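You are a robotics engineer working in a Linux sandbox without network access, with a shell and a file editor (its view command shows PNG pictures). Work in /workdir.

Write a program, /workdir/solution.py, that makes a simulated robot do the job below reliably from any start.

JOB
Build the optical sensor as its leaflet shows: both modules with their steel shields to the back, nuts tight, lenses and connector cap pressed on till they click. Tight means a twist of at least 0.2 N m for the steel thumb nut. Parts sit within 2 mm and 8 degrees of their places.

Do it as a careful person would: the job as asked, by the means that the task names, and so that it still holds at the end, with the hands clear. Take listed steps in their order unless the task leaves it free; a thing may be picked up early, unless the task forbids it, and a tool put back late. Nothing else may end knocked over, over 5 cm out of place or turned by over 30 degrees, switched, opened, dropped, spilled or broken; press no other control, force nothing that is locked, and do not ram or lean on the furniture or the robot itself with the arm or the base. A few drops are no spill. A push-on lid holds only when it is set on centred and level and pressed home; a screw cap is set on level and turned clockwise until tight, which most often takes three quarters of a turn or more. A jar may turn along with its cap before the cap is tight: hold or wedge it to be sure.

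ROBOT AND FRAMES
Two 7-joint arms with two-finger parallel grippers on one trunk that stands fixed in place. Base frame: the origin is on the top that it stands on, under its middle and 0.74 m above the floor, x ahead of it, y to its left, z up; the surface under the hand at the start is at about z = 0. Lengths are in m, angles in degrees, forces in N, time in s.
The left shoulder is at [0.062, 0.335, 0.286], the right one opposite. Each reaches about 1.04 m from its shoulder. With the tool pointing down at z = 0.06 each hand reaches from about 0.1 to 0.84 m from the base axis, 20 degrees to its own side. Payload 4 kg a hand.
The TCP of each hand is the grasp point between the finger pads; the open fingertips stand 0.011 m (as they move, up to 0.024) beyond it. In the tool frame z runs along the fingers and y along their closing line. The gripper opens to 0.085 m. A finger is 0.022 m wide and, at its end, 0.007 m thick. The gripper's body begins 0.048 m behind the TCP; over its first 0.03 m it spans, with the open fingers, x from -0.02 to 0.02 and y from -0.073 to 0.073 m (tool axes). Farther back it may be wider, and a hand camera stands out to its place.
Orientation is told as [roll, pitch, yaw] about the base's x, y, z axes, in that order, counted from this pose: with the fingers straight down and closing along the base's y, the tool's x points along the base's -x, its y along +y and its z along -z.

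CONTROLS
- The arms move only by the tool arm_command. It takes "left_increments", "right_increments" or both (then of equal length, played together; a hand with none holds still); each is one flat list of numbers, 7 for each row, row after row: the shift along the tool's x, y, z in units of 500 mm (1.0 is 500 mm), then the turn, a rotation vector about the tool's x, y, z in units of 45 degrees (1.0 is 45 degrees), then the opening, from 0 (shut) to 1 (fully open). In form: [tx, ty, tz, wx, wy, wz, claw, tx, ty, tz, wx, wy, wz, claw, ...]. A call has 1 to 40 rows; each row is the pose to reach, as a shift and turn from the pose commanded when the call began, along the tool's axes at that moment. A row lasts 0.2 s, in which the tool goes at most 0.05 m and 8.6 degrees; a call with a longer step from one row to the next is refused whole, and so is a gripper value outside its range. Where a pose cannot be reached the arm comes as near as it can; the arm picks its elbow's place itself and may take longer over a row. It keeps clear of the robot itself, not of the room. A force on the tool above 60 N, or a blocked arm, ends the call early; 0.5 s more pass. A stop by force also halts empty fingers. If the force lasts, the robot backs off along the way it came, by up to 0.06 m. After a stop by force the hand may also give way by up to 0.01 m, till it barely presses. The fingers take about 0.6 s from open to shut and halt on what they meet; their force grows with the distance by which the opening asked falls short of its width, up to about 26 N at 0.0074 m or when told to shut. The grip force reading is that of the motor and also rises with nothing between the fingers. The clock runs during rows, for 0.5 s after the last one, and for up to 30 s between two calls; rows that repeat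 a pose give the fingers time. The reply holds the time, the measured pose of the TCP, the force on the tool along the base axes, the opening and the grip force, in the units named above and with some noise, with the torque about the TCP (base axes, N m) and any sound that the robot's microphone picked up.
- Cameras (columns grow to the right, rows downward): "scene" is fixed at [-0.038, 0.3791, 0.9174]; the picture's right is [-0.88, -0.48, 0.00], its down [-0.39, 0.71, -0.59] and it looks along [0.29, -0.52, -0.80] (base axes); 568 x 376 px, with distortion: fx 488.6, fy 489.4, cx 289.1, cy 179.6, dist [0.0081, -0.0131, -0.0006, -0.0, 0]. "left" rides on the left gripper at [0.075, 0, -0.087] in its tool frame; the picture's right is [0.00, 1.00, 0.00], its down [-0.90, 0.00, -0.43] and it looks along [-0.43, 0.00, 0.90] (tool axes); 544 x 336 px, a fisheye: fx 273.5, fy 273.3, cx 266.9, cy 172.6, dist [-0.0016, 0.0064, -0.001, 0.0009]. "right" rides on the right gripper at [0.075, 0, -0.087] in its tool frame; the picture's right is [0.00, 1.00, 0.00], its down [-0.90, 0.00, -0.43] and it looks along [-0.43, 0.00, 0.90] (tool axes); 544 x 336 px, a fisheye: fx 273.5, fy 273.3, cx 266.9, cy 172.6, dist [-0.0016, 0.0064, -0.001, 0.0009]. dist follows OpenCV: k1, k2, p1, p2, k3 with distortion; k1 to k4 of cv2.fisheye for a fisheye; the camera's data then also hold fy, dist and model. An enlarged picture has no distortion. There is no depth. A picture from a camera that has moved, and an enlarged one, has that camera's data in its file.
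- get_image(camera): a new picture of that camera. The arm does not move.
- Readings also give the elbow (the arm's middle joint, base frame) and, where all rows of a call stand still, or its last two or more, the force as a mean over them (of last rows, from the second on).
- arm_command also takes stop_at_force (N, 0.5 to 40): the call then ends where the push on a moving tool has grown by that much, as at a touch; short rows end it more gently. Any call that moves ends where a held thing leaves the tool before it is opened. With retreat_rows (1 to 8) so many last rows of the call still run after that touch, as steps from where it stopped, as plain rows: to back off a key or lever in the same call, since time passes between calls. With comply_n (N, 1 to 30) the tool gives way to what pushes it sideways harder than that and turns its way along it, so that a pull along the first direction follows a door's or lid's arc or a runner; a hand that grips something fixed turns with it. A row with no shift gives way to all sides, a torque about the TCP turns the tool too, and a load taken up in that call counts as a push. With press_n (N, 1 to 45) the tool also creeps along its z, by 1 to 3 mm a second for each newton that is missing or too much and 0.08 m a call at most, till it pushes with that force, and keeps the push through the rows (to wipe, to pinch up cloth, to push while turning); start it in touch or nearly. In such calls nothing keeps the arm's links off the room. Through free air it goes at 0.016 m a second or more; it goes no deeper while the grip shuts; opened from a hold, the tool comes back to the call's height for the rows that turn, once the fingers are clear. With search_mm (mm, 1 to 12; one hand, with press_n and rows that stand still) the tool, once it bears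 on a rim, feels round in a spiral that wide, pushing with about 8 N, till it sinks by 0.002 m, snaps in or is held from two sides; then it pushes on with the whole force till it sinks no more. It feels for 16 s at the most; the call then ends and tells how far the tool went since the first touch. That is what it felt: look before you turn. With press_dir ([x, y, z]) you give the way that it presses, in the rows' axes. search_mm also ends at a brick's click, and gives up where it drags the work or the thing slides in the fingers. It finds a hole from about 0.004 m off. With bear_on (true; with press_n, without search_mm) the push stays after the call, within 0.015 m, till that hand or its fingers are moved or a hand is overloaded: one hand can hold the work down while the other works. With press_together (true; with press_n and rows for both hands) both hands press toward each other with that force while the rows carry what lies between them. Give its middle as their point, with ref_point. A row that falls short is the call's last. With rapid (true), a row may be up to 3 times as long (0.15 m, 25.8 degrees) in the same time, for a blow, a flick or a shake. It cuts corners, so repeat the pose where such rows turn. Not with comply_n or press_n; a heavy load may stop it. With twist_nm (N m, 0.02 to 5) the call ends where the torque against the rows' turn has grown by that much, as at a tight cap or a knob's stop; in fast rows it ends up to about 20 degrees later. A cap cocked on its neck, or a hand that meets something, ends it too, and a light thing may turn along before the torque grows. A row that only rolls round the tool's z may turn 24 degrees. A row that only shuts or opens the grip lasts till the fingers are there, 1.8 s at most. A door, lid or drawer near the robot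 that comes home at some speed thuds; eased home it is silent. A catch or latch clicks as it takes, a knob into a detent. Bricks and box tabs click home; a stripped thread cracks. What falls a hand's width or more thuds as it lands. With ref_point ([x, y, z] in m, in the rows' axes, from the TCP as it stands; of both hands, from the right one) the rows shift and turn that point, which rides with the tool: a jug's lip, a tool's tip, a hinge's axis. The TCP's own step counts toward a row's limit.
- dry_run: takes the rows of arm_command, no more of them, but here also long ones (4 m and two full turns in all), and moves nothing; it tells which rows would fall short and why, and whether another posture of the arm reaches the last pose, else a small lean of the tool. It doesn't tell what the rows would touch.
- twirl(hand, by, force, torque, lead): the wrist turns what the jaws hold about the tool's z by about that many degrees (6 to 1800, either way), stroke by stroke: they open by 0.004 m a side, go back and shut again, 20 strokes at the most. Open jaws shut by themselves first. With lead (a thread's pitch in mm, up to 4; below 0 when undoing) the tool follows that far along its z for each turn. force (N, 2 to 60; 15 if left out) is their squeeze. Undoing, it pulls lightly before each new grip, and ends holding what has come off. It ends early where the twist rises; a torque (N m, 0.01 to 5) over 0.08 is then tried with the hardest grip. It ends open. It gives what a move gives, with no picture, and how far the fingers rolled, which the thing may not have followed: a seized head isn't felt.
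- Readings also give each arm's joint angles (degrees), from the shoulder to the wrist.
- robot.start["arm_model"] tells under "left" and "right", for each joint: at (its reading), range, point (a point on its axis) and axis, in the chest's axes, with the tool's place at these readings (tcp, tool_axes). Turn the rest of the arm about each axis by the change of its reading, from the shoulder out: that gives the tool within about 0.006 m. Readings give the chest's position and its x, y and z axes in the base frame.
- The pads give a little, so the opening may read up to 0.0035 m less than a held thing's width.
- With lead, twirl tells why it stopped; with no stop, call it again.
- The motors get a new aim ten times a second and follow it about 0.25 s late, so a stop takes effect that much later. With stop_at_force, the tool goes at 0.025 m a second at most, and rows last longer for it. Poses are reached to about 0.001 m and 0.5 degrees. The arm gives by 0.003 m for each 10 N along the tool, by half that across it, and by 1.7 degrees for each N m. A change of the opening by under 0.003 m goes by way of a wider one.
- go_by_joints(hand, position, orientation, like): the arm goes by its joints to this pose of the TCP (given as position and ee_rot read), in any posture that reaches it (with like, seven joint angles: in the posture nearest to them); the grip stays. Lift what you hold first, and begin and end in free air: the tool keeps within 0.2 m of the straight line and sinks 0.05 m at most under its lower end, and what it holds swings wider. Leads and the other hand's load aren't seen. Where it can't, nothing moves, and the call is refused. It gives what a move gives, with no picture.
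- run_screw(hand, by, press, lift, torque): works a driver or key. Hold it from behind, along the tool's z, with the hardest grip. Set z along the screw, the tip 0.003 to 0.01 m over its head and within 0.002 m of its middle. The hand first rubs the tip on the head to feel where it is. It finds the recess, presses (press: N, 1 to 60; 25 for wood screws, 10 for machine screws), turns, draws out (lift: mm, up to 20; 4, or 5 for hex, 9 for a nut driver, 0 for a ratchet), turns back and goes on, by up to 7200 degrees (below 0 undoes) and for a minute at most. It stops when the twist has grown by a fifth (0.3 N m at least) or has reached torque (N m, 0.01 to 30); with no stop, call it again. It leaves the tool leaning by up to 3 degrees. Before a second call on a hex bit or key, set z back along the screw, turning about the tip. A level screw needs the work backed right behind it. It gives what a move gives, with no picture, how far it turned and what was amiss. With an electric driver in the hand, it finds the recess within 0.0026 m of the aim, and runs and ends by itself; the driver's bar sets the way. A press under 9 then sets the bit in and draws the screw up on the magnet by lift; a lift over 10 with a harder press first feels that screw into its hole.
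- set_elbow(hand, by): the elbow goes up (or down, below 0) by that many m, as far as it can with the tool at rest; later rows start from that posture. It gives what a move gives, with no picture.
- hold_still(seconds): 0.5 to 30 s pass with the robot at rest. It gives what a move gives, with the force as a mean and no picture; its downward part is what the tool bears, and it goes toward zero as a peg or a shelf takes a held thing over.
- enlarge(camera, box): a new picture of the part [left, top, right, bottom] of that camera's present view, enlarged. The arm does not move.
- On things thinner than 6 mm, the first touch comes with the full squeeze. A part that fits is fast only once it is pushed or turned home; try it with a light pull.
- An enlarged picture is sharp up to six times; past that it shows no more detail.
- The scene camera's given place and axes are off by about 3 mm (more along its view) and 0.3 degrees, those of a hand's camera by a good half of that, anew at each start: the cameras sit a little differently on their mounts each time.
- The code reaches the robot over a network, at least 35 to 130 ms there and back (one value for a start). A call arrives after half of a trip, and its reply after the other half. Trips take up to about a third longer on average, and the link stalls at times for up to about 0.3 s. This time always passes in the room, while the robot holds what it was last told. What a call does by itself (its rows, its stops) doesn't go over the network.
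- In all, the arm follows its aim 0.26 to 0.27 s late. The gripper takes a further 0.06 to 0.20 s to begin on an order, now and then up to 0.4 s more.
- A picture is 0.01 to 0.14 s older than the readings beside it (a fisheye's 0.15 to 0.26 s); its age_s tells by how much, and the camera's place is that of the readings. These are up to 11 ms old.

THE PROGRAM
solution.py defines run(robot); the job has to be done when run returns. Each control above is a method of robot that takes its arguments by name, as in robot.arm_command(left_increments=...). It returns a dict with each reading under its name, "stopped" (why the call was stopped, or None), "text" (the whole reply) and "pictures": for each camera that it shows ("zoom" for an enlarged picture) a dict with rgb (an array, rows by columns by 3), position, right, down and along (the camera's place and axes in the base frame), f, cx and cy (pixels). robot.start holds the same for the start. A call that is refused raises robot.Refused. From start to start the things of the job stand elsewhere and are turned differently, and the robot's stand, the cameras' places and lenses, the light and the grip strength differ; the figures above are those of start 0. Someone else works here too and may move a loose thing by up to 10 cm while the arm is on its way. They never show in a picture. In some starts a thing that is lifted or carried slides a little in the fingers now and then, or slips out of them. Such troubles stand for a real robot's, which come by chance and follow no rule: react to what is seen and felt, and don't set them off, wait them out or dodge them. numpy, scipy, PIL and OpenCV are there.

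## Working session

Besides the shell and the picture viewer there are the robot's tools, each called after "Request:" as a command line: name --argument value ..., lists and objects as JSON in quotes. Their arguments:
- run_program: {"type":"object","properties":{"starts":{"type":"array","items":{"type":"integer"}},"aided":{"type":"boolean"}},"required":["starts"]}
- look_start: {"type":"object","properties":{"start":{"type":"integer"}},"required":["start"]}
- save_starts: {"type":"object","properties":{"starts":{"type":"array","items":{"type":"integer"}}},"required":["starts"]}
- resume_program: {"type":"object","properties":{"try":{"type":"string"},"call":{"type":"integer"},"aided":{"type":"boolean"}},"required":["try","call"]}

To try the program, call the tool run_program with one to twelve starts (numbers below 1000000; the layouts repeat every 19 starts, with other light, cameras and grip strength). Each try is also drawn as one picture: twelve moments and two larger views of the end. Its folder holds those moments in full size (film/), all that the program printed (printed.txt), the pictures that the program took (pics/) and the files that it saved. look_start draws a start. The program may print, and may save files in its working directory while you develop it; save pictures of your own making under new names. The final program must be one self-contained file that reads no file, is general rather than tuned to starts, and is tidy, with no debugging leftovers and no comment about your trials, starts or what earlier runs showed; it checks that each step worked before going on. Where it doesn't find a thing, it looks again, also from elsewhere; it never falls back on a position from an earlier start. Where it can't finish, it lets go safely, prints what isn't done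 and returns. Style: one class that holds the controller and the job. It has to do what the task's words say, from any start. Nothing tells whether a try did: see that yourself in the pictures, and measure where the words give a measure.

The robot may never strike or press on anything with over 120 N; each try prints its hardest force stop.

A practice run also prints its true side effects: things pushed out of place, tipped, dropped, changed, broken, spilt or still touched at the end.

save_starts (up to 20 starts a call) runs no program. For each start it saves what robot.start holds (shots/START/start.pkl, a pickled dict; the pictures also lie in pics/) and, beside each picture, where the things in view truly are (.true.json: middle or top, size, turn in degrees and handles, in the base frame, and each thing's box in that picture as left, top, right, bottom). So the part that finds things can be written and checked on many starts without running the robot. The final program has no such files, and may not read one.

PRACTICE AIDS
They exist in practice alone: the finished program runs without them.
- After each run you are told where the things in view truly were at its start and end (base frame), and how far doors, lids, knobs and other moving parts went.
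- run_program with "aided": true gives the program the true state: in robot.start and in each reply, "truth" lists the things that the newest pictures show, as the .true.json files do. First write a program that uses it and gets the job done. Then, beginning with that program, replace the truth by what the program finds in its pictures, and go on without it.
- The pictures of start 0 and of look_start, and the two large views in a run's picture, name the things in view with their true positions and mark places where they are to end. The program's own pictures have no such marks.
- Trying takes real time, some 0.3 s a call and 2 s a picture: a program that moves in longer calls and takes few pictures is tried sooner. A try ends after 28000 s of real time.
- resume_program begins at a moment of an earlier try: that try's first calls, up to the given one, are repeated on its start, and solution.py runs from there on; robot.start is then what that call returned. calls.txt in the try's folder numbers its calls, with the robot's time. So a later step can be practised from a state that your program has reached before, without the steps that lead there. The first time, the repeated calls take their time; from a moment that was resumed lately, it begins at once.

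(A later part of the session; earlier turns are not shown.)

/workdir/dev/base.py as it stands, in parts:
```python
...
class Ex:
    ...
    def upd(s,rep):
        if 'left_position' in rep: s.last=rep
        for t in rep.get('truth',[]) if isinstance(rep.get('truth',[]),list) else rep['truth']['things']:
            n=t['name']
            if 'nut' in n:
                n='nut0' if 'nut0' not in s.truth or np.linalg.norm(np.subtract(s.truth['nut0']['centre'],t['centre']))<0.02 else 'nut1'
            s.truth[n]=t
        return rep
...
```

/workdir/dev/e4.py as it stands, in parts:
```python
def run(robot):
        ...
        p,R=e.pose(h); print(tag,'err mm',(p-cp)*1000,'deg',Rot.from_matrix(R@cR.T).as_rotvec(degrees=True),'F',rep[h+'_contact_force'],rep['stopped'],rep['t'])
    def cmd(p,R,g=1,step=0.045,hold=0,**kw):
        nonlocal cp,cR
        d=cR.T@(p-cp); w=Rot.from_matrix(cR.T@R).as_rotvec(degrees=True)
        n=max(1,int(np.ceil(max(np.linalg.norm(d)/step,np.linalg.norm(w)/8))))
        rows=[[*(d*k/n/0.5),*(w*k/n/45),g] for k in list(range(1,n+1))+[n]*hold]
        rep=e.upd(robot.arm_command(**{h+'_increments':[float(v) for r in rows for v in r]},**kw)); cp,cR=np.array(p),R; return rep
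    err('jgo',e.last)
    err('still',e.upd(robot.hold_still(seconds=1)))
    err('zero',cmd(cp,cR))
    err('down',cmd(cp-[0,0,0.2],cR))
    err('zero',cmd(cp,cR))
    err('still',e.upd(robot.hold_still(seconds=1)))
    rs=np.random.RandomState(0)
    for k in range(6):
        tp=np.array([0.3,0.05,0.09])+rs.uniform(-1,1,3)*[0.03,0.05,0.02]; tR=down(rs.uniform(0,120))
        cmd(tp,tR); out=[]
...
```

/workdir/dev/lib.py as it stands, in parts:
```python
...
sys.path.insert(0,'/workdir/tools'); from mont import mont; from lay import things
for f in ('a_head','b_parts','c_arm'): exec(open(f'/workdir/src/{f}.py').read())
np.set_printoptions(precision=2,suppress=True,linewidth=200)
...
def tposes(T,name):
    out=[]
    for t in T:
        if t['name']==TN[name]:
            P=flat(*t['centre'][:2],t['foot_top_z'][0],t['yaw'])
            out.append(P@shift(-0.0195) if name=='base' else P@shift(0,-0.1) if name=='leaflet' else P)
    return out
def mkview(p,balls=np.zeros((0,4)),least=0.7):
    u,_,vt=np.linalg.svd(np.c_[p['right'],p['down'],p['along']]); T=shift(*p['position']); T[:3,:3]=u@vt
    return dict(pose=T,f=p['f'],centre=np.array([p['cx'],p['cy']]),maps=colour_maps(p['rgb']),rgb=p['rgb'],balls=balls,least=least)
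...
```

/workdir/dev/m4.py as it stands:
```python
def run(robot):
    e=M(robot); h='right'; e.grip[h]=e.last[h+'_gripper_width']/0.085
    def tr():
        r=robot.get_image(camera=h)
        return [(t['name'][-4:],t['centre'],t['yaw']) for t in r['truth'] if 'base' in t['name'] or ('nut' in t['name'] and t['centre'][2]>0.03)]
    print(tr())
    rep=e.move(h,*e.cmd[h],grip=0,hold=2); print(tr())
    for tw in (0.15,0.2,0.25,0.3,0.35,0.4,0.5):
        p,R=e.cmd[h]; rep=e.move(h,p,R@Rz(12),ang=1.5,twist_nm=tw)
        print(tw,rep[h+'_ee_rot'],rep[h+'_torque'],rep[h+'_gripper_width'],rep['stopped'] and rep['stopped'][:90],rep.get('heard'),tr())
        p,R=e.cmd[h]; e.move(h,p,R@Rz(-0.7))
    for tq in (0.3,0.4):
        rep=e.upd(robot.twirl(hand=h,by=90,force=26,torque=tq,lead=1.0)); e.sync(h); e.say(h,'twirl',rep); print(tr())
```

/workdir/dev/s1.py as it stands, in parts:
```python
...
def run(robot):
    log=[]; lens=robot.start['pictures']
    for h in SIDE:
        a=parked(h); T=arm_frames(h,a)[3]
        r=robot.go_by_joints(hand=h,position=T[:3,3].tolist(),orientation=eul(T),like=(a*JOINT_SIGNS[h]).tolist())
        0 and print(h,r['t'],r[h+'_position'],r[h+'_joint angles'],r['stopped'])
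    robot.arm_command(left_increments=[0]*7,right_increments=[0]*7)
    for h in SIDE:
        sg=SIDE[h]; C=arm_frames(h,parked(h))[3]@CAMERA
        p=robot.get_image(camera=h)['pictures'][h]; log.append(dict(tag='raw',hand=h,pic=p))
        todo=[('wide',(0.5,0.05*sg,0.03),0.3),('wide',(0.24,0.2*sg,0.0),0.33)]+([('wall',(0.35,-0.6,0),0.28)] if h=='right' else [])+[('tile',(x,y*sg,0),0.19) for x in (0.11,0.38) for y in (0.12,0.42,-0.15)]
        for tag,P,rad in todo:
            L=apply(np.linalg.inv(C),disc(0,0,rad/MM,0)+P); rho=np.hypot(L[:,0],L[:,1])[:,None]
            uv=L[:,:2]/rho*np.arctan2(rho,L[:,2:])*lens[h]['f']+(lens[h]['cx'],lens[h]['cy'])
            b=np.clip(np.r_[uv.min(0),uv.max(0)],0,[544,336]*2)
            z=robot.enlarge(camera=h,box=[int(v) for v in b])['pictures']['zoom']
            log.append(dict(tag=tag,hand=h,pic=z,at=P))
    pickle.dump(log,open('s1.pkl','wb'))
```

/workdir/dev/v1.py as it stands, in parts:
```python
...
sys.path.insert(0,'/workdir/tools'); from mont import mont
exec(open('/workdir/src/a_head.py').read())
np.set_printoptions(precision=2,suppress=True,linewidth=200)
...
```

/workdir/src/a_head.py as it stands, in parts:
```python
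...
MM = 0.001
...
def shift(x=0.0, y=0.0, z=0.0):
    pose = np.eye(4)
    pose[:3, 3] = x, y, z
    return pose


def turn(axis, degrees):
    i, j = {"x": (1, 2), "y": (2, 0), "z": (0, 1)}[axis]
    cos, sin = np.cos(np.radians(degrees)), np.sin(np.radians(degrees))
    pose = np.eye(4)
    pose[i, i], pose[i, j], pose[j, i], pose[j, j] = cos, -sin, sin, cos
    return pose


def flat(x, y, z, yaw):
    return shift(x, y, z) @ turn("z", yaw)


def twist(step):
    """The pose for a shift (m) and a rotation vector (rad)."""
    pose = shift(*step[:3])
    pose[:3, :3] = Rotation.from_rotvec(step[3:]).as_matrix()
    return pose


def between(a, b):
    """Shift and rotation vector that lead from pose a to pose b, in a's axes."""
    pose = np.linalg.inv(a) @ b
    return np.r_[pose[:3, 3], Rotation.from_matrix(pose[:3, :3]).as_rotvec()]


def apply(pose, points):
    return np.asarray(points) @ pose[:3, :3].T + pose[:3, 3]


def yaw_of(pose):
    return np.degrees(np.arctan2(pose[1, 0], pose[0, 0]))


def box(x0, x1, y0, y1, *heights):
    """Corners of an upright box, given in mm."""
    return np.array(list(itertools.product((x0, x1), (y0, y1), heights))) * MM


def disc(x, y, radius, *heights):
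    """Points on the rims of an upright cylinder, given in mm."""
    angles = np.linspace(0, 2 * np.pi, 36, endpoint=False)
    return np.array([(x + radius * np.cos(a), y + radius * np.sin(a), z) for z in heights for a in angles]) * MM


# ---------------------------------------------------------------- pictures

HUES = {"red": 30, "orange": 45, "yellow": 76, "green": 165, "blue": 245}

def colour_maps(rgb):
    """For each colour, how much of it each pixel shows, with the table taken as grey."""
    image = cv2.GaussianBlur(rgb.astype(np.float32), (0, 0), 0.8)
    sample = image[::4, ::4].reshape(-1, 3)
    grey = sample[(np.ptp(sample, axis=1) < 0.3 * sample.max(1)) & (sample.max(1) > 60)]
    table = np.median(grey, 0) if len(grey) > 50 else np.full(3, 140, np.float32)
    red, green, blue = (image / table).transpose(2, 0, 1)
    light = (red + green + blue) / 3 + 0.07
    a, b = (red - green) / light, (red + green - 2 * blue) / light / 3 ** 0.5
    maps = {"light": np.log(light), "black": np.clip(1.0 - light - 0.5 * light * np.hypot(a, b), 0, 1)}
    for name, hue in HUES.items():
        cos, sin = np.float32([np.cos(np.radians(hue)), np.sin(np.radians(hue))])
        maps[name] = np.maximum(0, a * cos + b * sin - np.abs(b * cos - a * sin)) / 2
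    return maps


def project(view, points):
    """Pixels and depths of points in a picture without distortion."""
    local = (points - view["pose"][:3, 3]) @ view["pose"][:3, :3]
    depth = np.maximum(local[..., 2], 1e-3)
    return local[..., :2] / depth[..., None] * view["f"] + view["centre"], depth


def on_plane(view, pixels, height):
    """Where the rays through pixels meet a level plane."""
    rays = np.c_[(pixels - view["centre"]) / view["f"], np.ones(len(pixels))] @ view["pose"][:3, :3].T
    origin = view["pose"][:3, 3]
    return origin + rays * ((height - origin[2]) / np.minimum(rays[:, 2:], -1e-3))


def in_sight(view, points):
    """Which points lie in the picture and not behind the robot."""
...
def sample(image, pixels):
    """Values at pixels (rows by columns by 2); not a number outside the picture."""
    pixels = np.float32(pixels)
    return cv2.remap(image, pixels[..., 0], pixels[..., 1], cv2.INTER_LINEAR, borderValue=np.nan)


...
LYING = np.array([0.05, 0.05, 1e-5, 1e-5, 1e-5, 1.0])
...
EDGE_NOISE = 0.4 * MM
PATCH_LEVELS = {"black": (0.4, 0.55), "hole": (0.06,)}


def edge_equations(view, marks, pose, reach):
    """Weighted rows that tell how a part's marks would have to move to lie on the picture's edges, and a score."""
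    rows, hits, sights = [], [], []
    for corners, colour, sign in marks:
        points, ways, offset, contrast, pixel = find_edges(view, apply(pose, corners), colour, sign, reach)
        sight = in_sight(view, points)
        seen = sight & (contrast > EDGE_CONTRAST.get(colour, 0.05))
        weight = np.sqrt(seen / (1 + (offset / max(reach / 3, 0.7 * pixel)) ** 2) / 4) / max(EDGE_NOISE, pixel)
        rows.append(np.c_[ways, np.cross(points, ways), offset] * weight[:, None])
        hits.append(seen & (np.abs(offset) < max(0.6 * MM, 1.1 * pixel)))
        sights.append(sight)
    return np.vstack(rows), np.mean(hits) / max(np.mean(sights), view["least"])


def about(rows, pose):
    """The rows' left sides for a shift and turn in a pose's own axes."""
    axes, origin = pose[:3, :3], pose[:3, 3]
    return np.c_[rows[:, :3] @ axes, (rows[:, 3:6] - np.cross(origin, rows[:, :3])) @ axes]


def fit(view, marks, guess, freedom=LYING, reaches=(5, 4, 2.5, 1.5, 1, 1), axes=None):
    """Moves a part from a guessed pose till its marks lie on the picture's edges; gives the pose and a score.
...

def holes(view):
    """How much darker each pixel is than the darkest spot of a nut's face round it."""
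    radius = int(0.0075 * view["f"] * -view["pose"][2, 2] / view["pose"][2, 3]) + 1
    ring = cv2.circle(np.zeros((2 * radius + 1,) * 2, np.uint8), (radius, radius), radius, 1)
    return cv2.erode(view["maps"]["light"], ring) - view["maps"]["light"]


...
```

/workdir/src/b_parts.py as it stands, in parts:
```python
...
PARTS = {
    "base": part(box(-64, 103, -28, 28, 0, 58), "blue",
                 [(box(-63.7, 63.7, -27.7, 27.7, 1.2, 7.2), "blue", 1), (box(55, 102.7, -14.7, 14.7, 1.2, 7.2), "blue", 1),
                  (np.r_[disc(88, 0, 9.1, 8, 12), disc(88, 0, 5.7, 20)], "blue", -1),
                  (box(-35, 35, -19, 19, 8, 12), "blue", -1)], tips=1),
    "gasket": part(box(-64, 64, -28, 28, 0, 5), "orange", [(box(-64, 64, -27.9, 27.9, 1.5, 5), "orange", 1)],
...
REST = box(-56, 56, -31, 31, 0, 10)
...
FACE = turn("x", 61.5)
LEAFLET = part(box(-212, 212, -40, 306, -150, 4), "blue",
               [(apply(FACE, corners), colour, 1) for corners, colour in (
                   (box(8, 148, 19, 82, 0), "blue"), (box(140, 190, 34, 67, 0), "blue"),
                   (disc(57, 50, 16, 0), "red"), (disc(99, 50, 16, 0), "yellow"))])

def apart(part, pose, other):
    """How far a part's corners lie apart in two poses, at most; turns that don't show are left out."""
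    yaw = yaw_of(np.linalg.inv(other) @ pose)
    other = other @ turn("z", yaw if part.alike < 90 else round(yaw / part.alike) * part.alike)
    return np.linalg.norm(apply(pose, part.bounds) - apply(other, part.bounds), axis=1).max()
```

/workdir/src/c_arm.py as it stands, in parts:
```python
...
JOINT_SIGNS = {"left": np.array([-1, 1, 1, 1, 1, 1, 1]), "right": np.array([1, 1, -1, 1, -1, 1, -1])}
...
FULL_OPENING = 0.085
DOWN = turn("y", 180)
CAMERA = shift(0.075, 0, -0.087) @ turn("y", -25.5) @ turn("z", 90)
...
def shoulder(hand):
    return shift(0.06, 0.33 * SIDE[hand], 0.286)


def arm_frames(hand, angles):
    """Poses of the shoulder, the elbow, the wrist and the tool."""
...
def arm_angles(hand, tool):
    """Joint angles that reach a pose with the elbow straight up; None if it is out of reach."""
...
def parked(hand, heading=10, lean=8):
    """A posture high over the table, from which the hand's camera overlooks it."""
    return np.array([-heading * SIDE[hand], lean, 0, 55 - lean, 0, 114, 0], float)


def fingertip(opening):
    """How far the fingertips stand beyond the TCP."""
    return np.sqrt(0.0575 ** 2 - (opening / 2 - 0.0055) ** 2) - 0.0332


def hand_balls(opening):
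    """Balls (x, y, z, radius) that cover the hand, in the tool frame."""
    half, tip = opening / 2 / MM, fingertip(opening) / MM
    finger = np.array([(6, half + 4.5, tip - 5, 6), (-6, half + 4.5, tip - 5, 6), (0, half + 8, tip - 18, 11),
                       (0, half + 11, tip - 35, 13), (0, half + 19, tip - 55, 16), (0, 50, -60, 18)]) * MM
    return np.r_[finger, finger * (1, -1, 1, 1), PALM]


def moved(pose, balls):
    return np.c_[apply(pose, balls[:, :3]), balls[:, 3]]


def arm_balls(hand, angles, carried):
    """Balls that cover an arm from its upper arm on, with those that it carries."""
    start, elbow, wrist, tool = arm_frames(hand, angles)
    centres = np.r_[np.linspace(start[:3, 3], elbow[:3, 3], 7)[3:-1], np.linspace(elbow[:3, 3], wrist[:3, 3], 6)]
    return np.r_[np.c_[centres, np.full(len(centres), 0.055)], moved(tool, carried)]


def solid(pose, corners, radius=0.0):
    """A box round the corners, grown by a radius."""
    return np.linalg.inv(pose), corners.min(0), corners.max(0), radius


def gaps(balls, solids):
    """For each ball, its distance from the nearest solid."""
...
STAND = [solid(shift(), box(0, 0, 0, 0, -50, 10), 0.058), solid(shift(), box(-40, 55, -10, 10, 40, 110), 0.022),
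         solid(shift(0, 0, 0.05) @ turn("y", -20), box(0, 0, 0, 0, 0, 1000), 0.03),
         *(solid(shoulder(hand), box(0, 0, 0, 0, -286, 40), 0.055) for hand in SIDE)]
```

View /workdir/out/a.png

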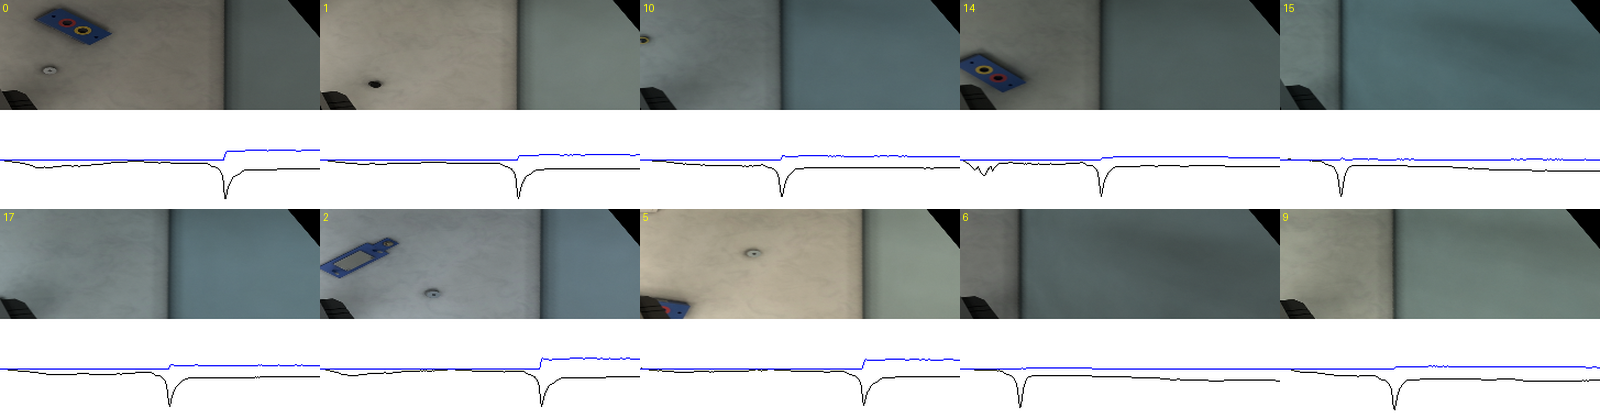

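```bash
cd /workdir; python3 - <<'E'
s=open('src/a_head.py').read()
s=s.replace('HUES = {"red": 30, "orange": 45, "yellow": 76, "green": 165, "blue": 245}','HUES = {"red": (30, 0.5), "orange": (45, 0.5), "yellow": (76, 0.5), "green": (165, 1.2), "blue": (245, 0.5)}')
s=s.replace("for name, hue in HUES.items():","for name, (hue, gain) in HUES.items():").replace("np.abs(b * cos - a * sin)) / 2","np.abs(b * cos - a * sin)) * gain")
s=s.replace("max(0.6 * MM, 1.1 * pixel)","max(0.6 * MM, 1.7 * pixel)")
i=s.index("def holes(view)"); tail=s[i:]; s=s[:i].rstrip()+"\n"
s=s.replace('PATCH_LEVELS = {"black": (0.4, 0.55), "hole": (0.06,)}\n','')
open('src/a_head.py','w').write(s)
b=open('src/b_parts.py').read()
b=b[:b.index("def apart(")]
b+='''def turned_like(part, pose, other):
    """A part's pose, with such turns as don't show chosen nearest to another pose."""
    yaw = yaw_of(np.linalg.inv(pose) @ other)
    return pose @ turn("z", yaw if part.alike < 90 else round(yaw / part.alike) * part.alike)


def apart(part, pose, other):
    """How far a part's corners lie apart in two poses, at most."""
    corners = apply(turned_like(part, pose, other), part.bounds)
    return np.linalg.norm(corners - apply(other, part.bounds), axis=1).max()


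def stack_marks(names):
    """The marks that show once these parts are built together, in the base's frame."""
    marks = []
    for name in names:
        part = PARTS[name]
        cover = apply(part.seat, part.bounds)[:, :2]
        marks = [mark for mark in marks
                 if np.any(mark[0][:, :2] < cover.min(0) - MM) or np.any(mark[0][:, :2] > cover.max(0) + MM)]
        marks += [(apply(part.seat, corners), colour, sign) for corners, colour, sign in part.marks]
    return marks


# ---------------------------------------------------------------- finding things

PATCH_LEVELS = {"black": (0.4, 0.55), "hole": (0.06,)}


def holes(view):
    """How much darker each pixel is than the darkest spot of a nut's face round it."""
    radius = int(0.0075 * view["f"] * -view["pose"][2, 2] / view["pose"][2, 3]) + 1
    ring = cv2.circle(np.zeros((2 * radius + 1,) * 2, np.uint8), (radius, radius), radius, 1)
    return cv2.erode(view["maps"]["light"], ring) - view["maps"]["light"]


def footprint(view, pixels, height):
    """Middle, sides (the longer first) and heading of the least rectangle round pixels, cast on a level plane."""
    middle, sides, heading = cv2.minAreaRect(np.float32(on_plane(view, pixels, height)[:, :2] / MM))
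    return np.array(middle) * MM, np.sort(sides)[::-1] * MM, heading + 90 * (sides[0] < sides[1])


def patches(view, colour):
    """The outlines of a picture's patches of a colour, in pixels."""
    amount = holes(view) if colour == "hole" else view["maps"][colour]
    for least in PATCH_LEVELS.get(colour, (0.1, 0.22)):
        mask = cv2.morphologyEx(np.uint8(amount > least), cv2.MORPH_CLOSE, np.ones((5, 5), np.uint8))
        for contour in cv2.findContours(mask, cv2.RETR_LIST, cv2.CHAIN_APPROX_NONE)[0]:
            if len(contour) > 5:
                yield contour[:, 0]


def guesses(view, part, level, possible=lambda point: True):
    """Poses on a level in which a part would show as one of the picture's patches of its colour."""
    body = np.vstack([corners for corners, colour, sign in part.marks if colour == part.colour and sign > 0]
                     or [part.marks[-1][0]])
    height = level + body[:, 2].mean()
    found = []
    for pixels in patches(view, part.colour):
        middle, sides, heading = footprint(view, pixels, height)
        if not 0.4 < sides[0] / np.ptp(body[:, :2], axis=0).max() < 2 or not possible(np.r_[middle, height]):
            continue
        for yaw in heading + np.arange(0, part.alike, 45 if part.alike == 180 else 90):
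            pose = flat(*middle, level, yaw)
            for _ in range(2):
                own_middle, own_sides, _ = footprint(view, project(view, apply(pose, body))[0], height)
                pose = shift(*middle - own_middle) @ pose
            if np.all(np.abs(sides - own_sides) < 0.25 * own_sides + 4 * MM) and not any(
                    apart(part, pose, other) < 3 * MM for other in found):
                found.append(pose)
    return found


def wall_foot(view):
    """The y of the dark line along which the table meets the wall on the right."""
    ys = np.arange(-0.36, -0.86, -0.002)
    grid = np.array([[(x, y, 0) for y in ys] for x in np.linspace(0.25, 0.55, 30)])
    light = np.percentile(np.nan_to_num(sample(view["maps"]["light"], project(view, grid)[0])), 75, axis=0)
    dip = np.minimum(light[:-16], light[16:]) - light[8:-8]
    return ys[8 + np.argmax(dip)] if dip.max() > 0.15 else ys[-1]
'''
open('src/b_parts.py','w').write(b)
c=open('src/c_arm.py').read()
c+='''

def parked_solids(hand):
    _, elbow, wrist, tool = arm_frames(hand, parked(hand))
    return [solid(elbow, box(0, 0, 0, 0, -420, 0), 0.065), solid(wrist, box(0, 0, 0, 0, -315, 0), 0.065),
            solid(tool, box(0, 60, 0, 0, -310, -25), 0.06)]


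def part_balls(part):
    """Balls that cover a part, in its own frame."""
    low, high = part.bounds.min(0), part.bounds.max(0)
    radius = max(0.6 * high[2], 0.009)
    lines = [np.linspace(a + min(0.7 * radius, (b - a) / 2), b - min(0.7 * radius, (b - a) / 2),
                         int(np.ceil((b - a) / radius / 1.5))) for a, b in zip(low[:2], high[:2])]
    return np.array([(x, y, radius, radius) for x in lines[0] for y in lines[1]])


def grasp(part, yaw, tilt=0):
    """The tool's pose in a part's frame, and the part's width between the fingers."""
    width = np.ptp(part.bounds, axis=0)[0 if yaw % 180 == 90 and part.alike > 90 else 1]
    corner = 0.011 * np.sin(np.radians(abs(tilt)))
    tips = max(part.tips, corner + MM) if tilt else part.tips
    return (shift(0.4 * part.bounds[:, 0].mean(), 0, tips) @ turn("z", yaw) @ DOWN @ turn("y", tilt)
            @ shift(z=-fingertip(width))), width
'''
open('src/c_arm.py','w').write(c)
E
cat > src/d_job.py <<'E'


# ---------------------------------------------------------------- the job

CARRY = 0.07  # what the hand moves over the table keeps this high
CLEARANCE = 0.003
GOOD_FIT = 0.62
TRIES = 6
TILTS = (15, -15, 28, -28, 40, -40)
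OVERLOOKS = ((10, 8), (28, -8), (18, 22))
WIDE_LOOKS = ((0.5, 0.05, 0.3), (0.24, 0.2, 0.33))
CLOSE_LOOKS = tuple((x, y, 0.19) for x in (0.11, 0.39) for y in (0.42, 0.13, -0.15)) + ((0.15, -0.36, 0.17),)
LARGE_PARTS = ("base", "hood", "gasket", "board")
SLIDING = np.array([0.003, 0.0003, 0.0015, 0.002, 0.05, 0.01])
NUT_TORQUE = 0.3


def hover(pose):
    return shift(z=CARRY - pose[2, 3]) @ pose


class SensorBuilder:
    """Builds the sensor with one hand at a time, while the other is parked high up.

    A step that goes wrong raises RuntimeError; the part is then looked for and the step tried again.
    """

    def __init__(self, robot):
        self.robot = robot
        self.reading = robot.start
        self.heard = ""
        self.hand = "left"
        self.aim = self.tool()
        self.opening = FULL_OPENING
        self.mounts = {}
        self.room = list(STAND)
        self.leaflet = []
        self.rest = []
        self.places = {}
        self.built = ["base"]
        self.held = None
        self.grip = None

    # ------------------------------------------------------------ readings and moves

    def call(self, control, **arguments):
        reply = getattr(self.robot, control)(**arguments)
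        if "left_position" in reply:
            self.reading = reply
        self.heard += f" {reply.get('heard') or ''}"
        return reply

    def tool(self):
        pose = shift(*self.reading[self.hand + "_position"])
        pose[:3, :3] = Rotation.from_euler("xyz", self.reading[self.hand + "_ee_rot"], degrees=True).as_matrix()
        return pose @ DOWN

    def angles(self, hand):
        return np.array(self.reading[hand + "_joint angles"]) * JOINT_SIGNS[hand]

    def width(self):
        return self.reading[self.hand + "_gripper_width"]

    def move(self, pose, pace=0.02, **stops):
        """Goes straight to a pose, by pace (m) a row; tells whether something stopped it."""
        step = between(self.aim, pose)
        count = int(np.clip(np.ceil(max(np.linalg.norm(step[:3]) / pace, np.linalg.norm(step[3:]) / pace / 5)), 1, 40))
        scaled = np.r_[step[:3] / 0.5, np.degrees(step[3:]) / 45]
        rows = [np.r_[scaled * (k + 1) / count, self.opening / FULL_OPENING] for k in range(count)]
        stopped = self.call("arm_command", **{self.hand + "_increments": np.ravel(rows).tolist()}, **stops)["stopped"]
        if stopped:
            done = between(self.aim, self.tool())[:3] @ step[:3] / max(step[:3] @ step[:3], 1e-9)
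            pose = self.aim @ twist(step * np.clip(done, 0, 1))
        self.aim = pose
        self.check_hold()
        return bool(stopped)

    def set_opening(self, opening):
        self.opening = min(opening, FULL_OPENING)
        self.move(self.aim)

    def check_hold(self):
        if self.held and self.width() < 0.003:
            name, self.held = self.held, None
            del self.places[name]
            raise RuntimeError(f"the {name} has left the fingers")

    def swing(self, angles):
        """Goes to a posture by the joints."""
        pose = arm_frames(self.hand, angles)[3]
        reply = self.call("go_by_joints", hand=self.hand, position=pose[:3, 3].tolist(),
                          orientation=Rotation.from_matrix((pose @ DOWN)[:3, :3]).as_euler("xyz", True).tolist(),
                          like=(angles * JOINT_SIGNS[self.hand]).tolist())
        self.aim = self.tool() if reply["stopped"] else pose
        self.check_hold()
        if reply["stopped"]:
            raise RuntimeError(f"the arm was stopped: {reply['stopped']}")

    def travel(self, angles):
        """Goes to a posture by a way that is clear of all that is known."""
        for stop in self.route(self.angles(self.hand), angles):
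            self.swing(stop)

    def park(self):
        self.travel(parked(self.hand))
        self.set_opening(0)

    def use(self, hand):
        if hand != self.hand:
            self.park()
            self.hand = hand
            self.aim = arm_frames(hand, parked(hand))[3]

    # ------------------------------------------------------------ clear ways

    def obstacles(self, hand, *left_out):
        other = "left" if hand == "right" else "right"
        things = [solid(pose, PARTS[name].bounds) for name, pose in self.places.items() if name not in left_out]
        return self.room + self.leaflet + self.rest + parked_solids(other) + things

    def carried(self):
        if not self.held:
            return hand_balls(self.opening)
        return np.r_[hand_balls(self.width()), moved(self.grip, part_balls(PARTS[self.held]))]

    def route(self, start, goal):
        """The postures by which the arm gets from one posture to another soonest, clear of all that is known."""
        hand, carried, solids = self.hand, self.carried(), self.obstacles(self.hand, self.held)

        def gap(postures):
            return gaps(np.vstack([arm_balls(hand, angles, carried) for angles in postures]), solids).min()

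        def clear(a, b):
            postures = np.linspace(a, b, 3 + int(np.abs(b - a)[:6].max() / 1.5 + abs(b[6] - a[6]) / 10))
            track = np.array([arm_frames(hand, angles)[3][:3, 3] for angles in postures])
            stray = np.linalg.norm(track - np.linspace(track[0], track[-1], len(track)), axis=1).max()
            return (stray < 0.15 and track[:, 2].min() > min(track[[0, -1], 2]) - 0.005
                    and gap(postures) > min(2 * CLEARANCE, gap([a, b]) - MM))

        if clear(start, goal):
            return [goal]
        stops = [arm_angles(hand, shift(z=rise) @ arm_frames(hand, end)[3])
                 for end in (start, goal) for rise in (0.03, 0.1, 0.2)]
        for heading, reach, height in itertools.product(np.linspace(start[0], goal[0], 5), (0.3, 0.41, 0.52, 0.62),
                                                        (0.125, 0.2, 0.34)):
            angles = arm_angles(hand, shoulder(hand) @ turn("z", heading) @ shift(reach, 0, height - 0.286)
                                @ turn("z", 180) @ DOWN)
            if angles is not None:
                stops += [np.r_[angles[:6], roll] for roll in np.linspace(start[6], goal[6], 3)]
        stops = np.array([start, goal] + [a for a in stops if a is not None and gap([a]) > 3 * CLEARANCE])
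        steps = np.abs(stops[:, None] - stops)
        cost = 25 + steps.max(2) + 0.3 * steps[..., :6].sum(2)
        checked = set()
        for _ in range(1500):
            before = dijkstra(cost, indices=0, return_predecessors=True)[1]
            way = [1]
            while before[way[0]] >= 0:
                way.insert(0, before[way[0]])
            if len(way) == 1:
                break
            for a, b in zip(way, way[1:]):
                if (a, b) not in checked and not clear(stops[a], stops[b]):
                    cost[a, b] = cost[b, a] = 0
                    break
                checked.add((a, b))
            else:
                return stops[way[1:]]
        raise RuntimeError("the arm has no clear way")

    def approach(self, hand, pose, hold, opening, solids):
        """The posture from which a hand can go straight down to its hold on a part in a pose, or None."""
        postures = [arm_angles(hand, at @ hold) for at in (pose, hover(pose))]
        if postures[0] is None or postures[1] is None or abs(postures[0][6] - postures[1][6]) > 90:
            return None
        balls = np.vstack([arm_balls(hand, angles, hand_balls(opening)) for angles in postures])
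        return postures[1] if gaps(balls, solids).min() > CLEARANCE else None

    # ------------------------------------------------------------ looking

    def look(self, points, hand=None):
        """An enlarged picture of the region round some points."""
        hand = hand or self.hand
        lens = self.robot.start["pictures"][hand]
        tool = self.tool() if hand == self.hand else arm_frames(hand, self.angles(hand))[3]
        local = apply(np.linalg.inv(tool @ CAMERA), points)
        aside = np.linalg.norm(local[:, :2], axis=1, keepdims=True) + 1e-9
        pixels = local[:, :2] / aside * np.arctan2(aside, local[:, 2:]) * lens["f"] + (lens["cx"], lens["cy"])
        size = np.array(lens["rgb"].shape[1::-1])
        middle = np.clip((pixels.min(0) + pixels.max(0)) / 2, 45, size - 45)
        half = np.maximum(np.ptp(pixels, axis=0) / 2, 45)
        corners = np.clip([middle - half, middle + half], 0, size)
        picture = self.call("enlarge", camera=hand, box=corners.astype(int).ravel().tolist())["pictures"]["zoom"]
        pose = shift(*picture["position"])
        pose[:3, :3] = Rotation.from_matrix(np.c_[picture["right"], picture["down"], picture["along"]]).as_matrix()
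        own = self.carried() if hand == self.hand else hand_balls(0)
        return {"pose": pose @ self.mounts.get(hand, shift()), "f": picture["f"], "least": 0.6,
                "centre": np.array([picture["cx"], picture["cy"]]), "maps": colour_maps(picture["rgb"]),
                "balls": moved(tool, np.delete(own, np.argmax(own[:, 0] * (own[:, 2] < -0.09)), 0))}

    def look_at(self, pose, corners, margin=0.012):
        self.call("hold_still", seconds=0.5)
        low, high = (corners.min(0) - margin) / MM, (corners.max(0) + margin) / MM
        return self.look(apply(pose, box(low[0], high[0], low[1], high[1], *corners[[0, -1], 2] / MM)))

    def overlook(self, regions):
        """Pictures of regions (x, y to the camera's own side, radius) of the table, from both hands."""
        return [self.look(disc(0, 0, radius / MM, 0) + (x, y * SIDE[hand], 0), hand)
                for hand in SIDE for x, y, radius in regions]

    def sightings(self, view, name, known):
        """Where a picture shows a part, clear of the things known, each time as (score, name, pose)."""
        solids = self.leaflet + [solid(pose, PARTS[other].bounds) for other, pose in known.items()]

        def possible(point):
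            ray = np.linspace(point, view["pose"][:3, 3], 100)
            return (-0.1 < point[0] < 0.68 and abs(point[1]) < 0.72 and in_sight(view, ray[:1])[0]
                    and gaps(np.c_[ray, np.full(100, 0.003)], solids).min() > 0)

        if name == "base":
            top = PARTS[next(top for top in ("hood", "gasket", "base") if top in self.built)]
            starts = [(0, pose @ turn("z", yaw) @ np.linalg.inv(top.seat))
                      for pose in guesses(view, top, top.seat[2, 3], possible) for yaw in range(0, 360, top.alike)]
        else:
            levels = ((0, REST[-1, 2]), (0.1, 0)) if name == "gasket" else ((0, 0),)
            starts = [(doubt, pose) for doubt, level in levels for pose in guesses(view, PARTS[name], level, possible)]
        marks = stack_marks(self.built) if name == "base" else PARTS[name].marks
        fits = [(doubt, *fit(view, marks, pose)) for doubt, pose in starts]
        return [(score - doubt, name, pose) for doubt, pose, score in fits if score > GOOD_FIT]

    def recognise(self, views, names, known):
        """Adds to the things known those parts that the pictures show best."""
        seen = [sighting for view in views for name in names if name not in known
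                for sighting in self.sightings(view, name, known)]
        for _, name, pose in sorted(seen, key=lambda sighting: -sighting[0]):
            solids = [solid(place, PARTS[other].bounds) for other, place in known.items()]
            if name not in known and gaps(np.array([[*pose[:3, 3], 0.005]]), solids)[0] > 0:
                known[name] = pose

    def find_room(self, views):
        """Finds the leaflet, behind which the hands have no business, and the wall on the right."""
        fits = [fit(view, LEAFLET.marks, pose) for view in views for pose in guesses(view, LEAFLET, 0)]
        pose, score = max(fits, key=lambda found: found[1], default=(None, 0))
        if score > GOOD_FIT:
            wall = wall_foot(self.look(disc(350, -600, 280, 0), "right"))
            self.leaflet = [solid(pose @ FACE, LEAFLET.bounds, 0.012)]
            self.room += [solid(pose, box(-2000, 2000, 190, 500, 0, 2000)),
                          solid(shift(y=wall), box(-2000, 2000, -500, 0, 0, 2000), 0.02)]

    def survey(self, wanted):
        """Looks over the table with both hands, from one posture after another, till the wanted parts are found."""
        loose = ["base"] + [name for name in PARTS if name not in self.built]
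        known = {}
        self.park()
        for count, posture in enumerate(OVERLOOKS):
            if count:
                self.stand(*posture)
            self.call("hold_still", seconds=0.5)
            wide, close = self.overlook(WIDE_LOOKS), self.overlook(CLOSE_LOOKS)
            if not self.leaflet:
                self.find_room(wide + close)
            self.recognise(wide + close, [name for name in loose if name in LARGE_PARTS], known)
            self.recognise(close, [name for name in loose if name not in LARGE_PARTS], known)
            if self.leaflet and all(name in known for name in wanted):
                break
        if count:
            self.stand(*OVERLOOKS[0])
        for name, pose in known.items():
            self.note(name, pose)
        missing = [name for name in wanted if name not in known] + ["leaflet"] * (not self.leaflet)
        if missing:
            raise RuntimeError("not found: " + ", ".join(missing))

    def stand(self, heading, lean):
        """Brings both arms to a posture high over the table."""
        for self.hand in SIDE:
            self.swing(parked(self.hand, heading, lean))
            self.set_opening(0)

    def note(self, name, pose):
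        self.places[name] = pose
        if name == "gasket" and abs(pose[2, 3] - REST[-1, 2]) < MM:
            self.rest = [solid(shift(z=-pose[2, 3]) @ pose, REST)]

    def spot(self, name, margin=0.02):
        """Measures a part anew from close by; gives how far it lies from where it was thought to be."""
        part, before = PARTS[name], self.places[name]
        view = self.look_at(before, part.bounds, margin)
        marks = stack_marks(self.built) if name == "base" else part.marks
        pose, score = fit(view, marks, before)
        if score < 0.8:
            others = {other: place for other, place in self.places.items() if other != name}
            score, _, pose = max([(score, name, pose)] + self.sightings(view, name, others), key=lambda s: s[0])
        if score < GOOD_FIT:
            del self.places[name]
            raise RuntimeError(f"the {name} isn't where it was")
        self.note(name, turned_like(part, pose, before))
        return apart(part, pose, before)

    def calibrate(self):
        """Finds how the hand's camera really sits, from pictures of the base taken from several sides and heights."""
        self.set_opening(FULL_OPENING)
        base, solids, marks = self.places["base"], self.obstacles(self.hand), stack_marks(self.built)
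        stands = []
        for yaw in range(0, 360, 15):
            pose = base @ flat(0.015, 0, 0.09, yaw) @ DOWN @ shift(-0.015)
            angles = arm_angles(self.hand, pose)
            if angles is not None and gaps(arm_balls(self.hand, angles, self.carried()), solids).min() > 3 * CLEARANCE:
                stands.append(angles)
        if not stands:
            raise RuntimeError("the hand can't get over the base")
        views = []
        for roll in (-105, 0, 105):
            self.travel(min(stands, key=lambda angles: abs(angles[6] - roll)))
            if not views:
                self.spot("base")
                base = self.places["base"]
            for rise in (0, 0.1):
                if rise:
                    self.move(shift(z=rise) @ self.aim, 0.04)
                views.append(self.look_at(base, PARTS["base"].bounds))
        mount, self.places["base"], score = fit_mount(views, marks, base)
        if score < GOOD_FIT:
            raise RuntimeError("the pictures of the base don't agree")
        self.mounts[self.hand] = mount

    # ------------------------------------------------------------ planning

    def seat(self, name):
        return self.places["base"] @ PARTS[name].seat

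    def settings(self, hand, name):
        """The ways in which a hand can set a part in, each as (rank, hold, width, posture over the seat)."""
        part, seat, solids = PARTS[name], self.seat(name), self.obstacles(hand, name, "base")
        ways = []
        for rank, yaw in enumerate(part.turns):
            hold, width = grasp(part, yaw)
            angles = self.approach(hand, seat, hold, width + 0.008, solids)
            if angles is not None:
                ways.append((rank // 2, hold, width, angles))
        if "nut" in name:
            sweep = np.vstack([moved(seat @ hold, hand_balls(0.04)) for hold, _ in (grasp(part, y) for y in part.turns)])
            clear = gaps(sweep, solids).min() > CLEARANCE
            ways = [(2 * (hand == "right"), *way[1:]) for way in ways if clear and 0 < way[3][6] < 100]
        return ways

    def best_plan(self, name, pose, settings):
        """The quickest way to take a part from a pose to its seat, as (hand, part's pose, hold, width), or None."""
        part, plans = PARTS[name], []
        for hand in SIDE:
            solids = self.obstacles(hand, name)
            for (rank, hold, width, end), yaw in itertools.product(settings[hand], range(0, 360, max(part.alike, 30))):
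                start = self.approach(hand, pose @ turn("z", yaw), hold, width + 0.016, solids)
                if start is not None:
                    time = np.abs(start - self.angles(hand)).max() + 1.5 * np.abs(end - start).max()
                    time += 200 * rank + 150 * (hand != self.hand) + 400 * (hand not in self.mounts)
                    plans.append((time, (hand, pose @ turn("z", yaw), hold, width)))
        return min(plans, key=lambda plan: plan[0], default=(0, None))[1]

    def plan(self, name):
        return self.best_plan(name, self.places[name], {hand: self.settings(hand, name) for hand in SIDE})

    def free_spots(self, name, near):
        """Poses on the table with room round them for a part, those near a point and with much room first."""
        part, balls = PARTS[name], part_balls(PARTS[name])
        spots = [flat(x, y, 0, yaw) for x in np.arange(0.14, 0.5, 0.02) for y in np.arange(-0.3, 0.31, 0.02)
                 for yaw in range(0, part.alike, 30)]
        room = gaps(np.vstack([moved(spot, balls) for spot in spots]), self.obstacles(self.hand, name))
        room = room.reshape(len(spots), -1).min(1)
        cost = np.linalg.norm(np.array(spots)[:, :2, 3] - near[:2], axis=1) - 6 * np.minimum(room, 0.045)
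        return [spots[k] for k in np.argsort(cost) if room[k] > 0.015]

    def holds(self, name, tilts):
        """The ways in which a part can be taken where it lies, each as (hand, hold, width)."""
        part = PARTS[name]
        yaws = range(0, 360, 20 if part.alike < 90 else 90)
        return [(hand, hold, width) for hand in SIDE for hold, width in (grasp(part, y, t) for y in yaws for t in tilts)
                if width < 0.075 and self.approach(hand, self.places[name], hold, width + 0.016,
                                                   self.obstacles(hand, name)) is not None]

    def ferry_plan(self, name, spots, serves):
        """A way to bring a part to the first of some spots that serves, as (hand, hold, width, spot), or None."""
        part = PARTS[name]
        for tilts in ((0,), TILTS[:2], TILTS[2:4], TILTS[4:]):
            holds = self.holds(name, tilts)
            for spot in spots if holds else ():
                ways = []
                for (hand, hold, width), yaw in itertools.product(holds, range(0, 360, max(part.alike, 90))):
                    end = self.approach(hand, spot @ turn("z", yaw), hold, width + 0.01, self.obstacles(hand, name))
                    if end is not None:
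                        start = arm_angles(hand, hover(self.places[name]) @ hold)
                        ways.append((np.abs(end - start).max() + 100 * (hand != self.hand) + width / MM,
                                     (hand, hold, width, spot @ turn("z", yaw))))
                if ways and serves(spot):
                    return min(ways, key=lambda way: way[0])[1]
        return None

    def awkward_parts(self, base):
        """How many loose parts would have to be moved first with the base in a pose; many if one can't go in."""
        before, self.places["base"] = self.places["base"], base
        count = 0
        for name in (name for name in self.places if name not in self.built):
            settings = {hand: self.settings(hand, name) for hand in SIDE}
            count += 20 if not any(settings.values()) else self.best_plan(name, self.places[name], settings) is None
        self.places["base"] = before
        return count

    def base_plan(self):
        """A way to bring the bare base to where the hands can serve it better, or None if it stands well."""
        now = self.awkward_parts(self.places["base"])
        if now < 2:
            return None
        spots = [spot for spot in self.free_spots("base", np.array([0.33, 0]))[:200]
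                 if self.ferry_plan("base", [spot], lambda _: True)][:24]
        counts = [self.awkward_parts(spot) for spot in spots]
        better = [spots[k] for k in np.argsort(counts, kind="stable") if counts[k] <= now - 2]
        return self.ferry_plan("base", better, lambda _: True)

    # ------------------------------------------------------------ handling

    def pick(self, name, hand, hold, width):
        part = PARTS[name]
        self.use(hand)
        self.set_opening(width + 0.016)
        self.travel(arm_angles(hand, hover(self.places[name]) @ hold))
        if self.spot(name) > 0.015:
            raise RuntimeError(f"the {name} lies elsewhere")
        target = self.places[name] @ hold
        self.move(hover(self.places[name]) @ hold)
        above = shift(z=min(part.bounds[-1, 2] + 0.006, 0.03)) @ target
        if self.move(above, 0.005, stop_at_force=5) or self.move(target, 0.002, stop_at_force=4) and (
                self.tool()[2, 3] > target[2, 3] + 1.5 * MM):
            raise RuntimeError(f"the fingers met something on the way to the {name}")
        if self.spot(name, 0.008) > 0.004:
            raise RuntimeError(f"the {name} has moved")
        self.set_opening(0)
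        if not -4 * MM < self.width() - width < 2.5 * MM:
            self.set_opening(width + 0.016)
            raise RuntimeError(f"the fingers didn't close on the {name} as they should")
        offset = np.linalg.inv(hold) @ np.linalg.inv(self.places[name]) @ self.tool()
        self.held, self.grip = name, shift(-offset[0, 3], 0, -offset[2, 3]) @ np.linalg.inv(hold)
        self.move(shift(z=0.01) @ self.aim, 0.005)
        self.move(hover(self.aim @ self.grip) @ np.linalg.inv(self.grip))

    def release(self):
        self.held = None
        self.set_opening(self.width() + 0.009)
        self.rise()

    def rise(self):
        """Takes the empty hand straight up, clear of the parts."""
        height = CARRY + 0.025 - self.aim[2, 3]
        if height > MM:
            self.move(shift(z=min(height, 0.01)) @ self.aim, 0.005)
            self.move(shift(z=CARRY + 0.025 - self.aim[2, 3]) @ self.aim)

    def put_down(self, spot):
        name, hold = self.held, np.linalg.inv(self.grip)
        self.travel(arm_angles(self.hand, hover(spot) @ hold))
        if not self.move(shift(z=0.012) @ spot @ hold, 0.005, stop_at_force=5):
            self.move(shift(z=-0.002) @ spot @ hold, 0.0015, stop_at_force=3)
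        self.release()
        self.note(name, spot)
        self.spot(name)

    def ferry(self, name, way):
        if way is None:
            raise RuntimeError(f"no hand can get at the {name}")
        self.pick(name, *way[:3])
        self.put_down(way[3])

    def give_up_hold(self):
        """Sets what the hand holds down on a free spot."""
        name, hold = self.held, np.linalg.inv(self.grip)
        solids = self.obstacles(self.hand, name)
        self.move(hover(self.aim @ self.grip) @ hold)
        for spot in self.free_spots(name, self.aim[:2, 3]):
            for yaw in range(0, 360, max(PARTS[name].alike, 60)):
                if self.approach(self.hand, spot @ turn("z", yaw), hold, self.width() + 0.01, solids) is not None:
                    return self.put_down(spot @ turn("z", yaw))
        raise RuntimeError(f"there is no free spot for the {name}")

    def measure_grip(self):
        """Measures how the held part sits in the fingers."""
        part, tool = PARTS[self.held], self.tool()
        view = dict(self.look(apply(tool @ self.grip, part.bounds * 1.3)), balls=np.zeros((0, 4)))
        pose, score = fit(view, part.marks, tool @ self.grip, SLIDING, (3, 2, 1.5, 1, 1), tool)
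        return pose, score

    def bring_over(self, name):
        """Carries a part to the base, measures the base and the hold, and gives the tool's pose at the seat."""
        hold, solids = np.linalg.inv(self.grip), self.obstacles(self.hand, name)
        sideways = [(0, 0.095), (0, -0.095)]
        stands = [arm_angles(self.hand, hover(self.seat(name)) @ hold @ shift(*offset))
                  for offset in ([] if name in LARGE_PARTS else [(-0.04, 0)]) + sideways + [(0, 0)]]
        stands = [angles for angles in stands if angles is not None
                  and gaps(arm_balls(self.hand, angles, self.carried()), solids).min() > 2 * CLEARANCE]
        if not stands:
            raise RuntimeError("the hand can't get over the base")
        self.travel(stands[0])
        if self.spot("base") > 0.015:
            raise RuntimeError("the base has moved")
        self.measure_grip()
        self.move(hover(self.seat(name)) @ hold)
        return self.seat(name) @ hold

    def lower(self, name, target, forces):
        """Lowers the held part into its seat, pushing harder step by step; gives how high it stays above it."""
        part = PARTS[name]
        entry = shift(z=part.entry + 2 * MM - part.seat[2, 3]) @ target
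        if not self.move(entry, 0.004, stop_at_force=4):
            self.move(self.aim @ np.linalg.inv(self.tool()) @ entry)
            for force in forces:
                self.move(shift(z=target[2, 3] - self.aim[2, 3] - 0.0004 * force - MM) @ self.aim, 0.0015,
                          stop_at_force=force)
                if self.is_home(name, target):
                    break
        return self.tool()[2, 3] - target[2, 3]

    def is_home(self, name, target):
        if name == "cap" or "lens" in name:
            return self.heard.rfind("snap") > self.heard.rfind("pop")
        return self.tool()[2, 3] - target[2, 3] < (7.5 if "nut" in name else 1.6) * MM

    def tighten(self, name):
        """Runs the held nut down its stud till the twist tells that it is tight."""
        hold, self.held = np.linalg.inv(self.grip), None
        for torque in (NUT_TORQUE,) * 3 + (0.23,):
            reply = self.call("twirl", hand=self.hand, by=900, force=15, torque=torque, lead=1.0)
            if "twist" in (reply["stopped"] or ""):
                break
        self.aim, self.opening = self.tool(), self.width()
        height = self.aim[2, 3] - (self.seat(name) @ hold)[2, 3]
        self.rise()
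        self.move(shift(z=0.03) @ self.aim)
        if "twist" not in (reply["stopped"] or "") or height > 3 * MM:
            raise RuntimeError(f"the {name} didn't come tight")

    def inspect(self, name):
        """Makes sure by a picture that a part sits in its place."""
        part = PARTS[name]
        view = self.look_at(self.places["base"], PARTS["base"].bounds)
        base, score = fit(view, stack_marks(self.built + [name]), self.places["base"])
        pose, own_score = fit(view, part.marks, base @ part.seat)
        if min(score, own_score) < 0.45 or np.linalg.norm((pose - base @ part.seat)[:2, 3]) > 2 * MM:
            raise RuntimeError(f"the {name} doesn't show in its place")
        self.places["base"] = base
        self.built.append(name)

    def mount(self, name):
        """Takes a part from where it lies and builds it in."""
        if name not in self.places or "base" not in self.places:
            self.survey([name, "base"])
        if self.built == ["base"]:
            way = self.base_plan()
            if way:
                self.ferry("base", way)
        plan = self.plan(name)
        if plan is None:
            settings = {hand: self.settings(hand, name) for hand in SIDE}
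            self.ferry(name, self.ferry_plan(name, self.free_spots(name, self.places[name][:2, 3]),
                                             lambda spot: self.best_plan(name, spot, settings)))
            plan = self.plan(name)
        if plan is None:
            raise RuntimeError(f"no hand can bring the {name} to its place")
        hand, self.places[name], hold, width = plan
        if hand not in self.mounts:
            self.use(hand)
            self.calibrate()
        self.pick(name, hand, hold, width)
        for _ in range(3):
            target = self.bring_over(name)
            self.heard = ""
            self.lower(name, target, (8, 14, 20) if name == "cap" or "lens" in name else (4, 9))
            if self.is_home(name, target):
                break
            self.move(hover(self.aim @ self.grip) @ np.linalg.inv(self.grip), 0.005)
        else:
            raise RuntimeError(f"the {name} doesn't go in")
        del self.places[name]
        if "nut" in name:
            self.tighten(name)
        else:
            self.release()
        self.inspect(name)

    def clear_hand(self):
        if self.held:
            self.give_up_hold()
        self.rise()

    def attempt(self, step, *arguments):
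        """Tries a step till it works; tells whether it did."""
        for _ in range(TRIES):
            try:
                self.clear_hand()
                step(*arguments)
                return True
            except (RuntimeError, self.robot.Refused) as trouble:
                print(f"Setback: {trouble}")
        return False

    def build(self):
        self.stand(*OVERLOOKS[0])
        if self.attempt(self.survey, list(PARTS)):
            for name in list(PARTS)[1:]:
                if not self.attempt(self.mount, name):
                    break
        self.attempt(self.park)
        missing = [name for name in PARTS if name not in self.built]
        print("Not built in: " + ", ".join(missing) if missing else "The sensor is built.")


def run(robot):
    SensorBuilder(robot).build()
E
cat >> src/a_head.py <<'E'


def fit_mount(views, marks, pose):
    """Fits a part's pose and the error of a camera's mount to that camera's views; gives both and the least score."""
    freedom = np.r_[LYING, [2 * MM] * 3, [0.005] * 3]
    state = np.zeros(12)
    for reach in (6, 5, 4, 3, 2, 1.5, 1, 1):
        left, right, scores = [], [], []
        for view in views:
            camera, part = view["pose"] @ twist(state[6:]), pose @ twist(state[:6])
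            rows, score = edge_equations(dict(view, pose=camera), marks, part, reach * MM)
            left.append(np.c_[about(rows, part), -about(rows, camera)])
            right.append(rows[:, 6])
            scores.append(score)
        left, right = np.vstack(left), np.concatenate(right)
        state += np.linalg.solve(left.T @ left + np.diag(freedom ** -2), left.T @ right - state / freedom ** 2)
    return twist(state[6:]), pose @ twist(state[:6]), min(scores)
E
sed -i "s/for f in ('a_head','b_parts','c_arm')/for f in ('a_head','b_parts','c_arm','d_job')/" dev/lib.py
cat > dev/t5.py <<'E'
exec(open('/workdir/dev/lib.py').read())
class R: pass
for d in sorted(glob.glob('/workdir/runs/018_*')):
    k=int(d.split('start')[1]); T=things(k%19); L=pickle.load(open(d+'/s1.pkl','rb'))
    r=R(); r.start=pickle.load(open(f'/workdir/shots/{k}/start.pkl','rb')); b=SensorBuilder(r); t0=time.time()
    V={t:[mkview(l['pic'],moved(arm_frames(l['hand'],parked(l['hand']))[3],hand_balls(0)[:-1]),0.6) for l in L if l['tag']==t] for t in ('wide','tile','wall')}
    b.look=lambda *a:V['wall'][0]; b.find_room(V['wide']+V['tile']); known={}
    b.recognise(V['wide']+V['tile'],LARGE_PARTS,known); b.recognise(V['tile'],[n for n in PARTS if n not in LARGE_PARTS],known)
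    Lf=np.linalg.inv(b.leaflet[0][0])@np.linalg.inv(FACE); e=np.linalg.inv(tposes(T,'leaflet')[0])@Lf
    print(k,'%.0fs'%(time.time()-t0),'wall %.2f'%wall_foot(V['wall'][0]),'leaf',e[:2,3]*1000,round(yaw_of(e),1),[(int(min(apart(PARTS[n],known[n],q) for q in tposes(T,n))*1000) if n in known else n) for n in PARTS])
E
python3 dev/t5.py
```

```text
0 11s wall -0.75 leaf [4.35 0.12] 0.0 [3, 1, 5, 2, 2, 3, 4, 2, 3, 4, 3, 4]
1 9s wall -0.70 leaf [2.85 0.78] -0.5 [2, 0, 1, 2, 1, 1, 1, 2, 1, 3, 3, 4]
10 13s wall -0.60 leaf [3.39 3.  ] 0.2 [1, 1, 'board', 1, 1, 2, 2, 2, 1, 1, 4, 1]
14 12s wall -0.60 leaf [2.28 3.96] 0.7 [2, 3, 3, 1, 9, 1, 7, 1, 2, 2, 1, 1]
15 11s wall -0.45 leaf [1.28 2.66] 0.8 [1, 2, 1, 0, 3, 2, 4, 2, 2, 2, 2, 2]
17 15s wall -0.65 leaf [1.57 3.74] -0.3 [4, 4, 4, 4, 4, 4, 4, 1, 1, 4, 4, 4]
2 9s wall -0.74 leaf [-0.93  1.52] -0.7 [3, 5, 2, 1, 3, 5, 1, 2, 4, 5, 4, 4]
5 9s wall -0.75 leaf [-0.8   3.39] -0.4 [1, 5, 5, 1, 2, 5, 'hood', 1, 2, 5, 5, 5]
6 9s wall -0.45 leaf [-3.54 -2.39] 0.3 [5, 4, 4, 4, 5, 2, 3, 2, 4, 4, 4, 3]
9 11s wall -0.55 leaf [ 1.41 -1.89] -0.1 [4, 2, 1, 3, 5, 1, 1, 1, 2, 1, 4, 1]
```

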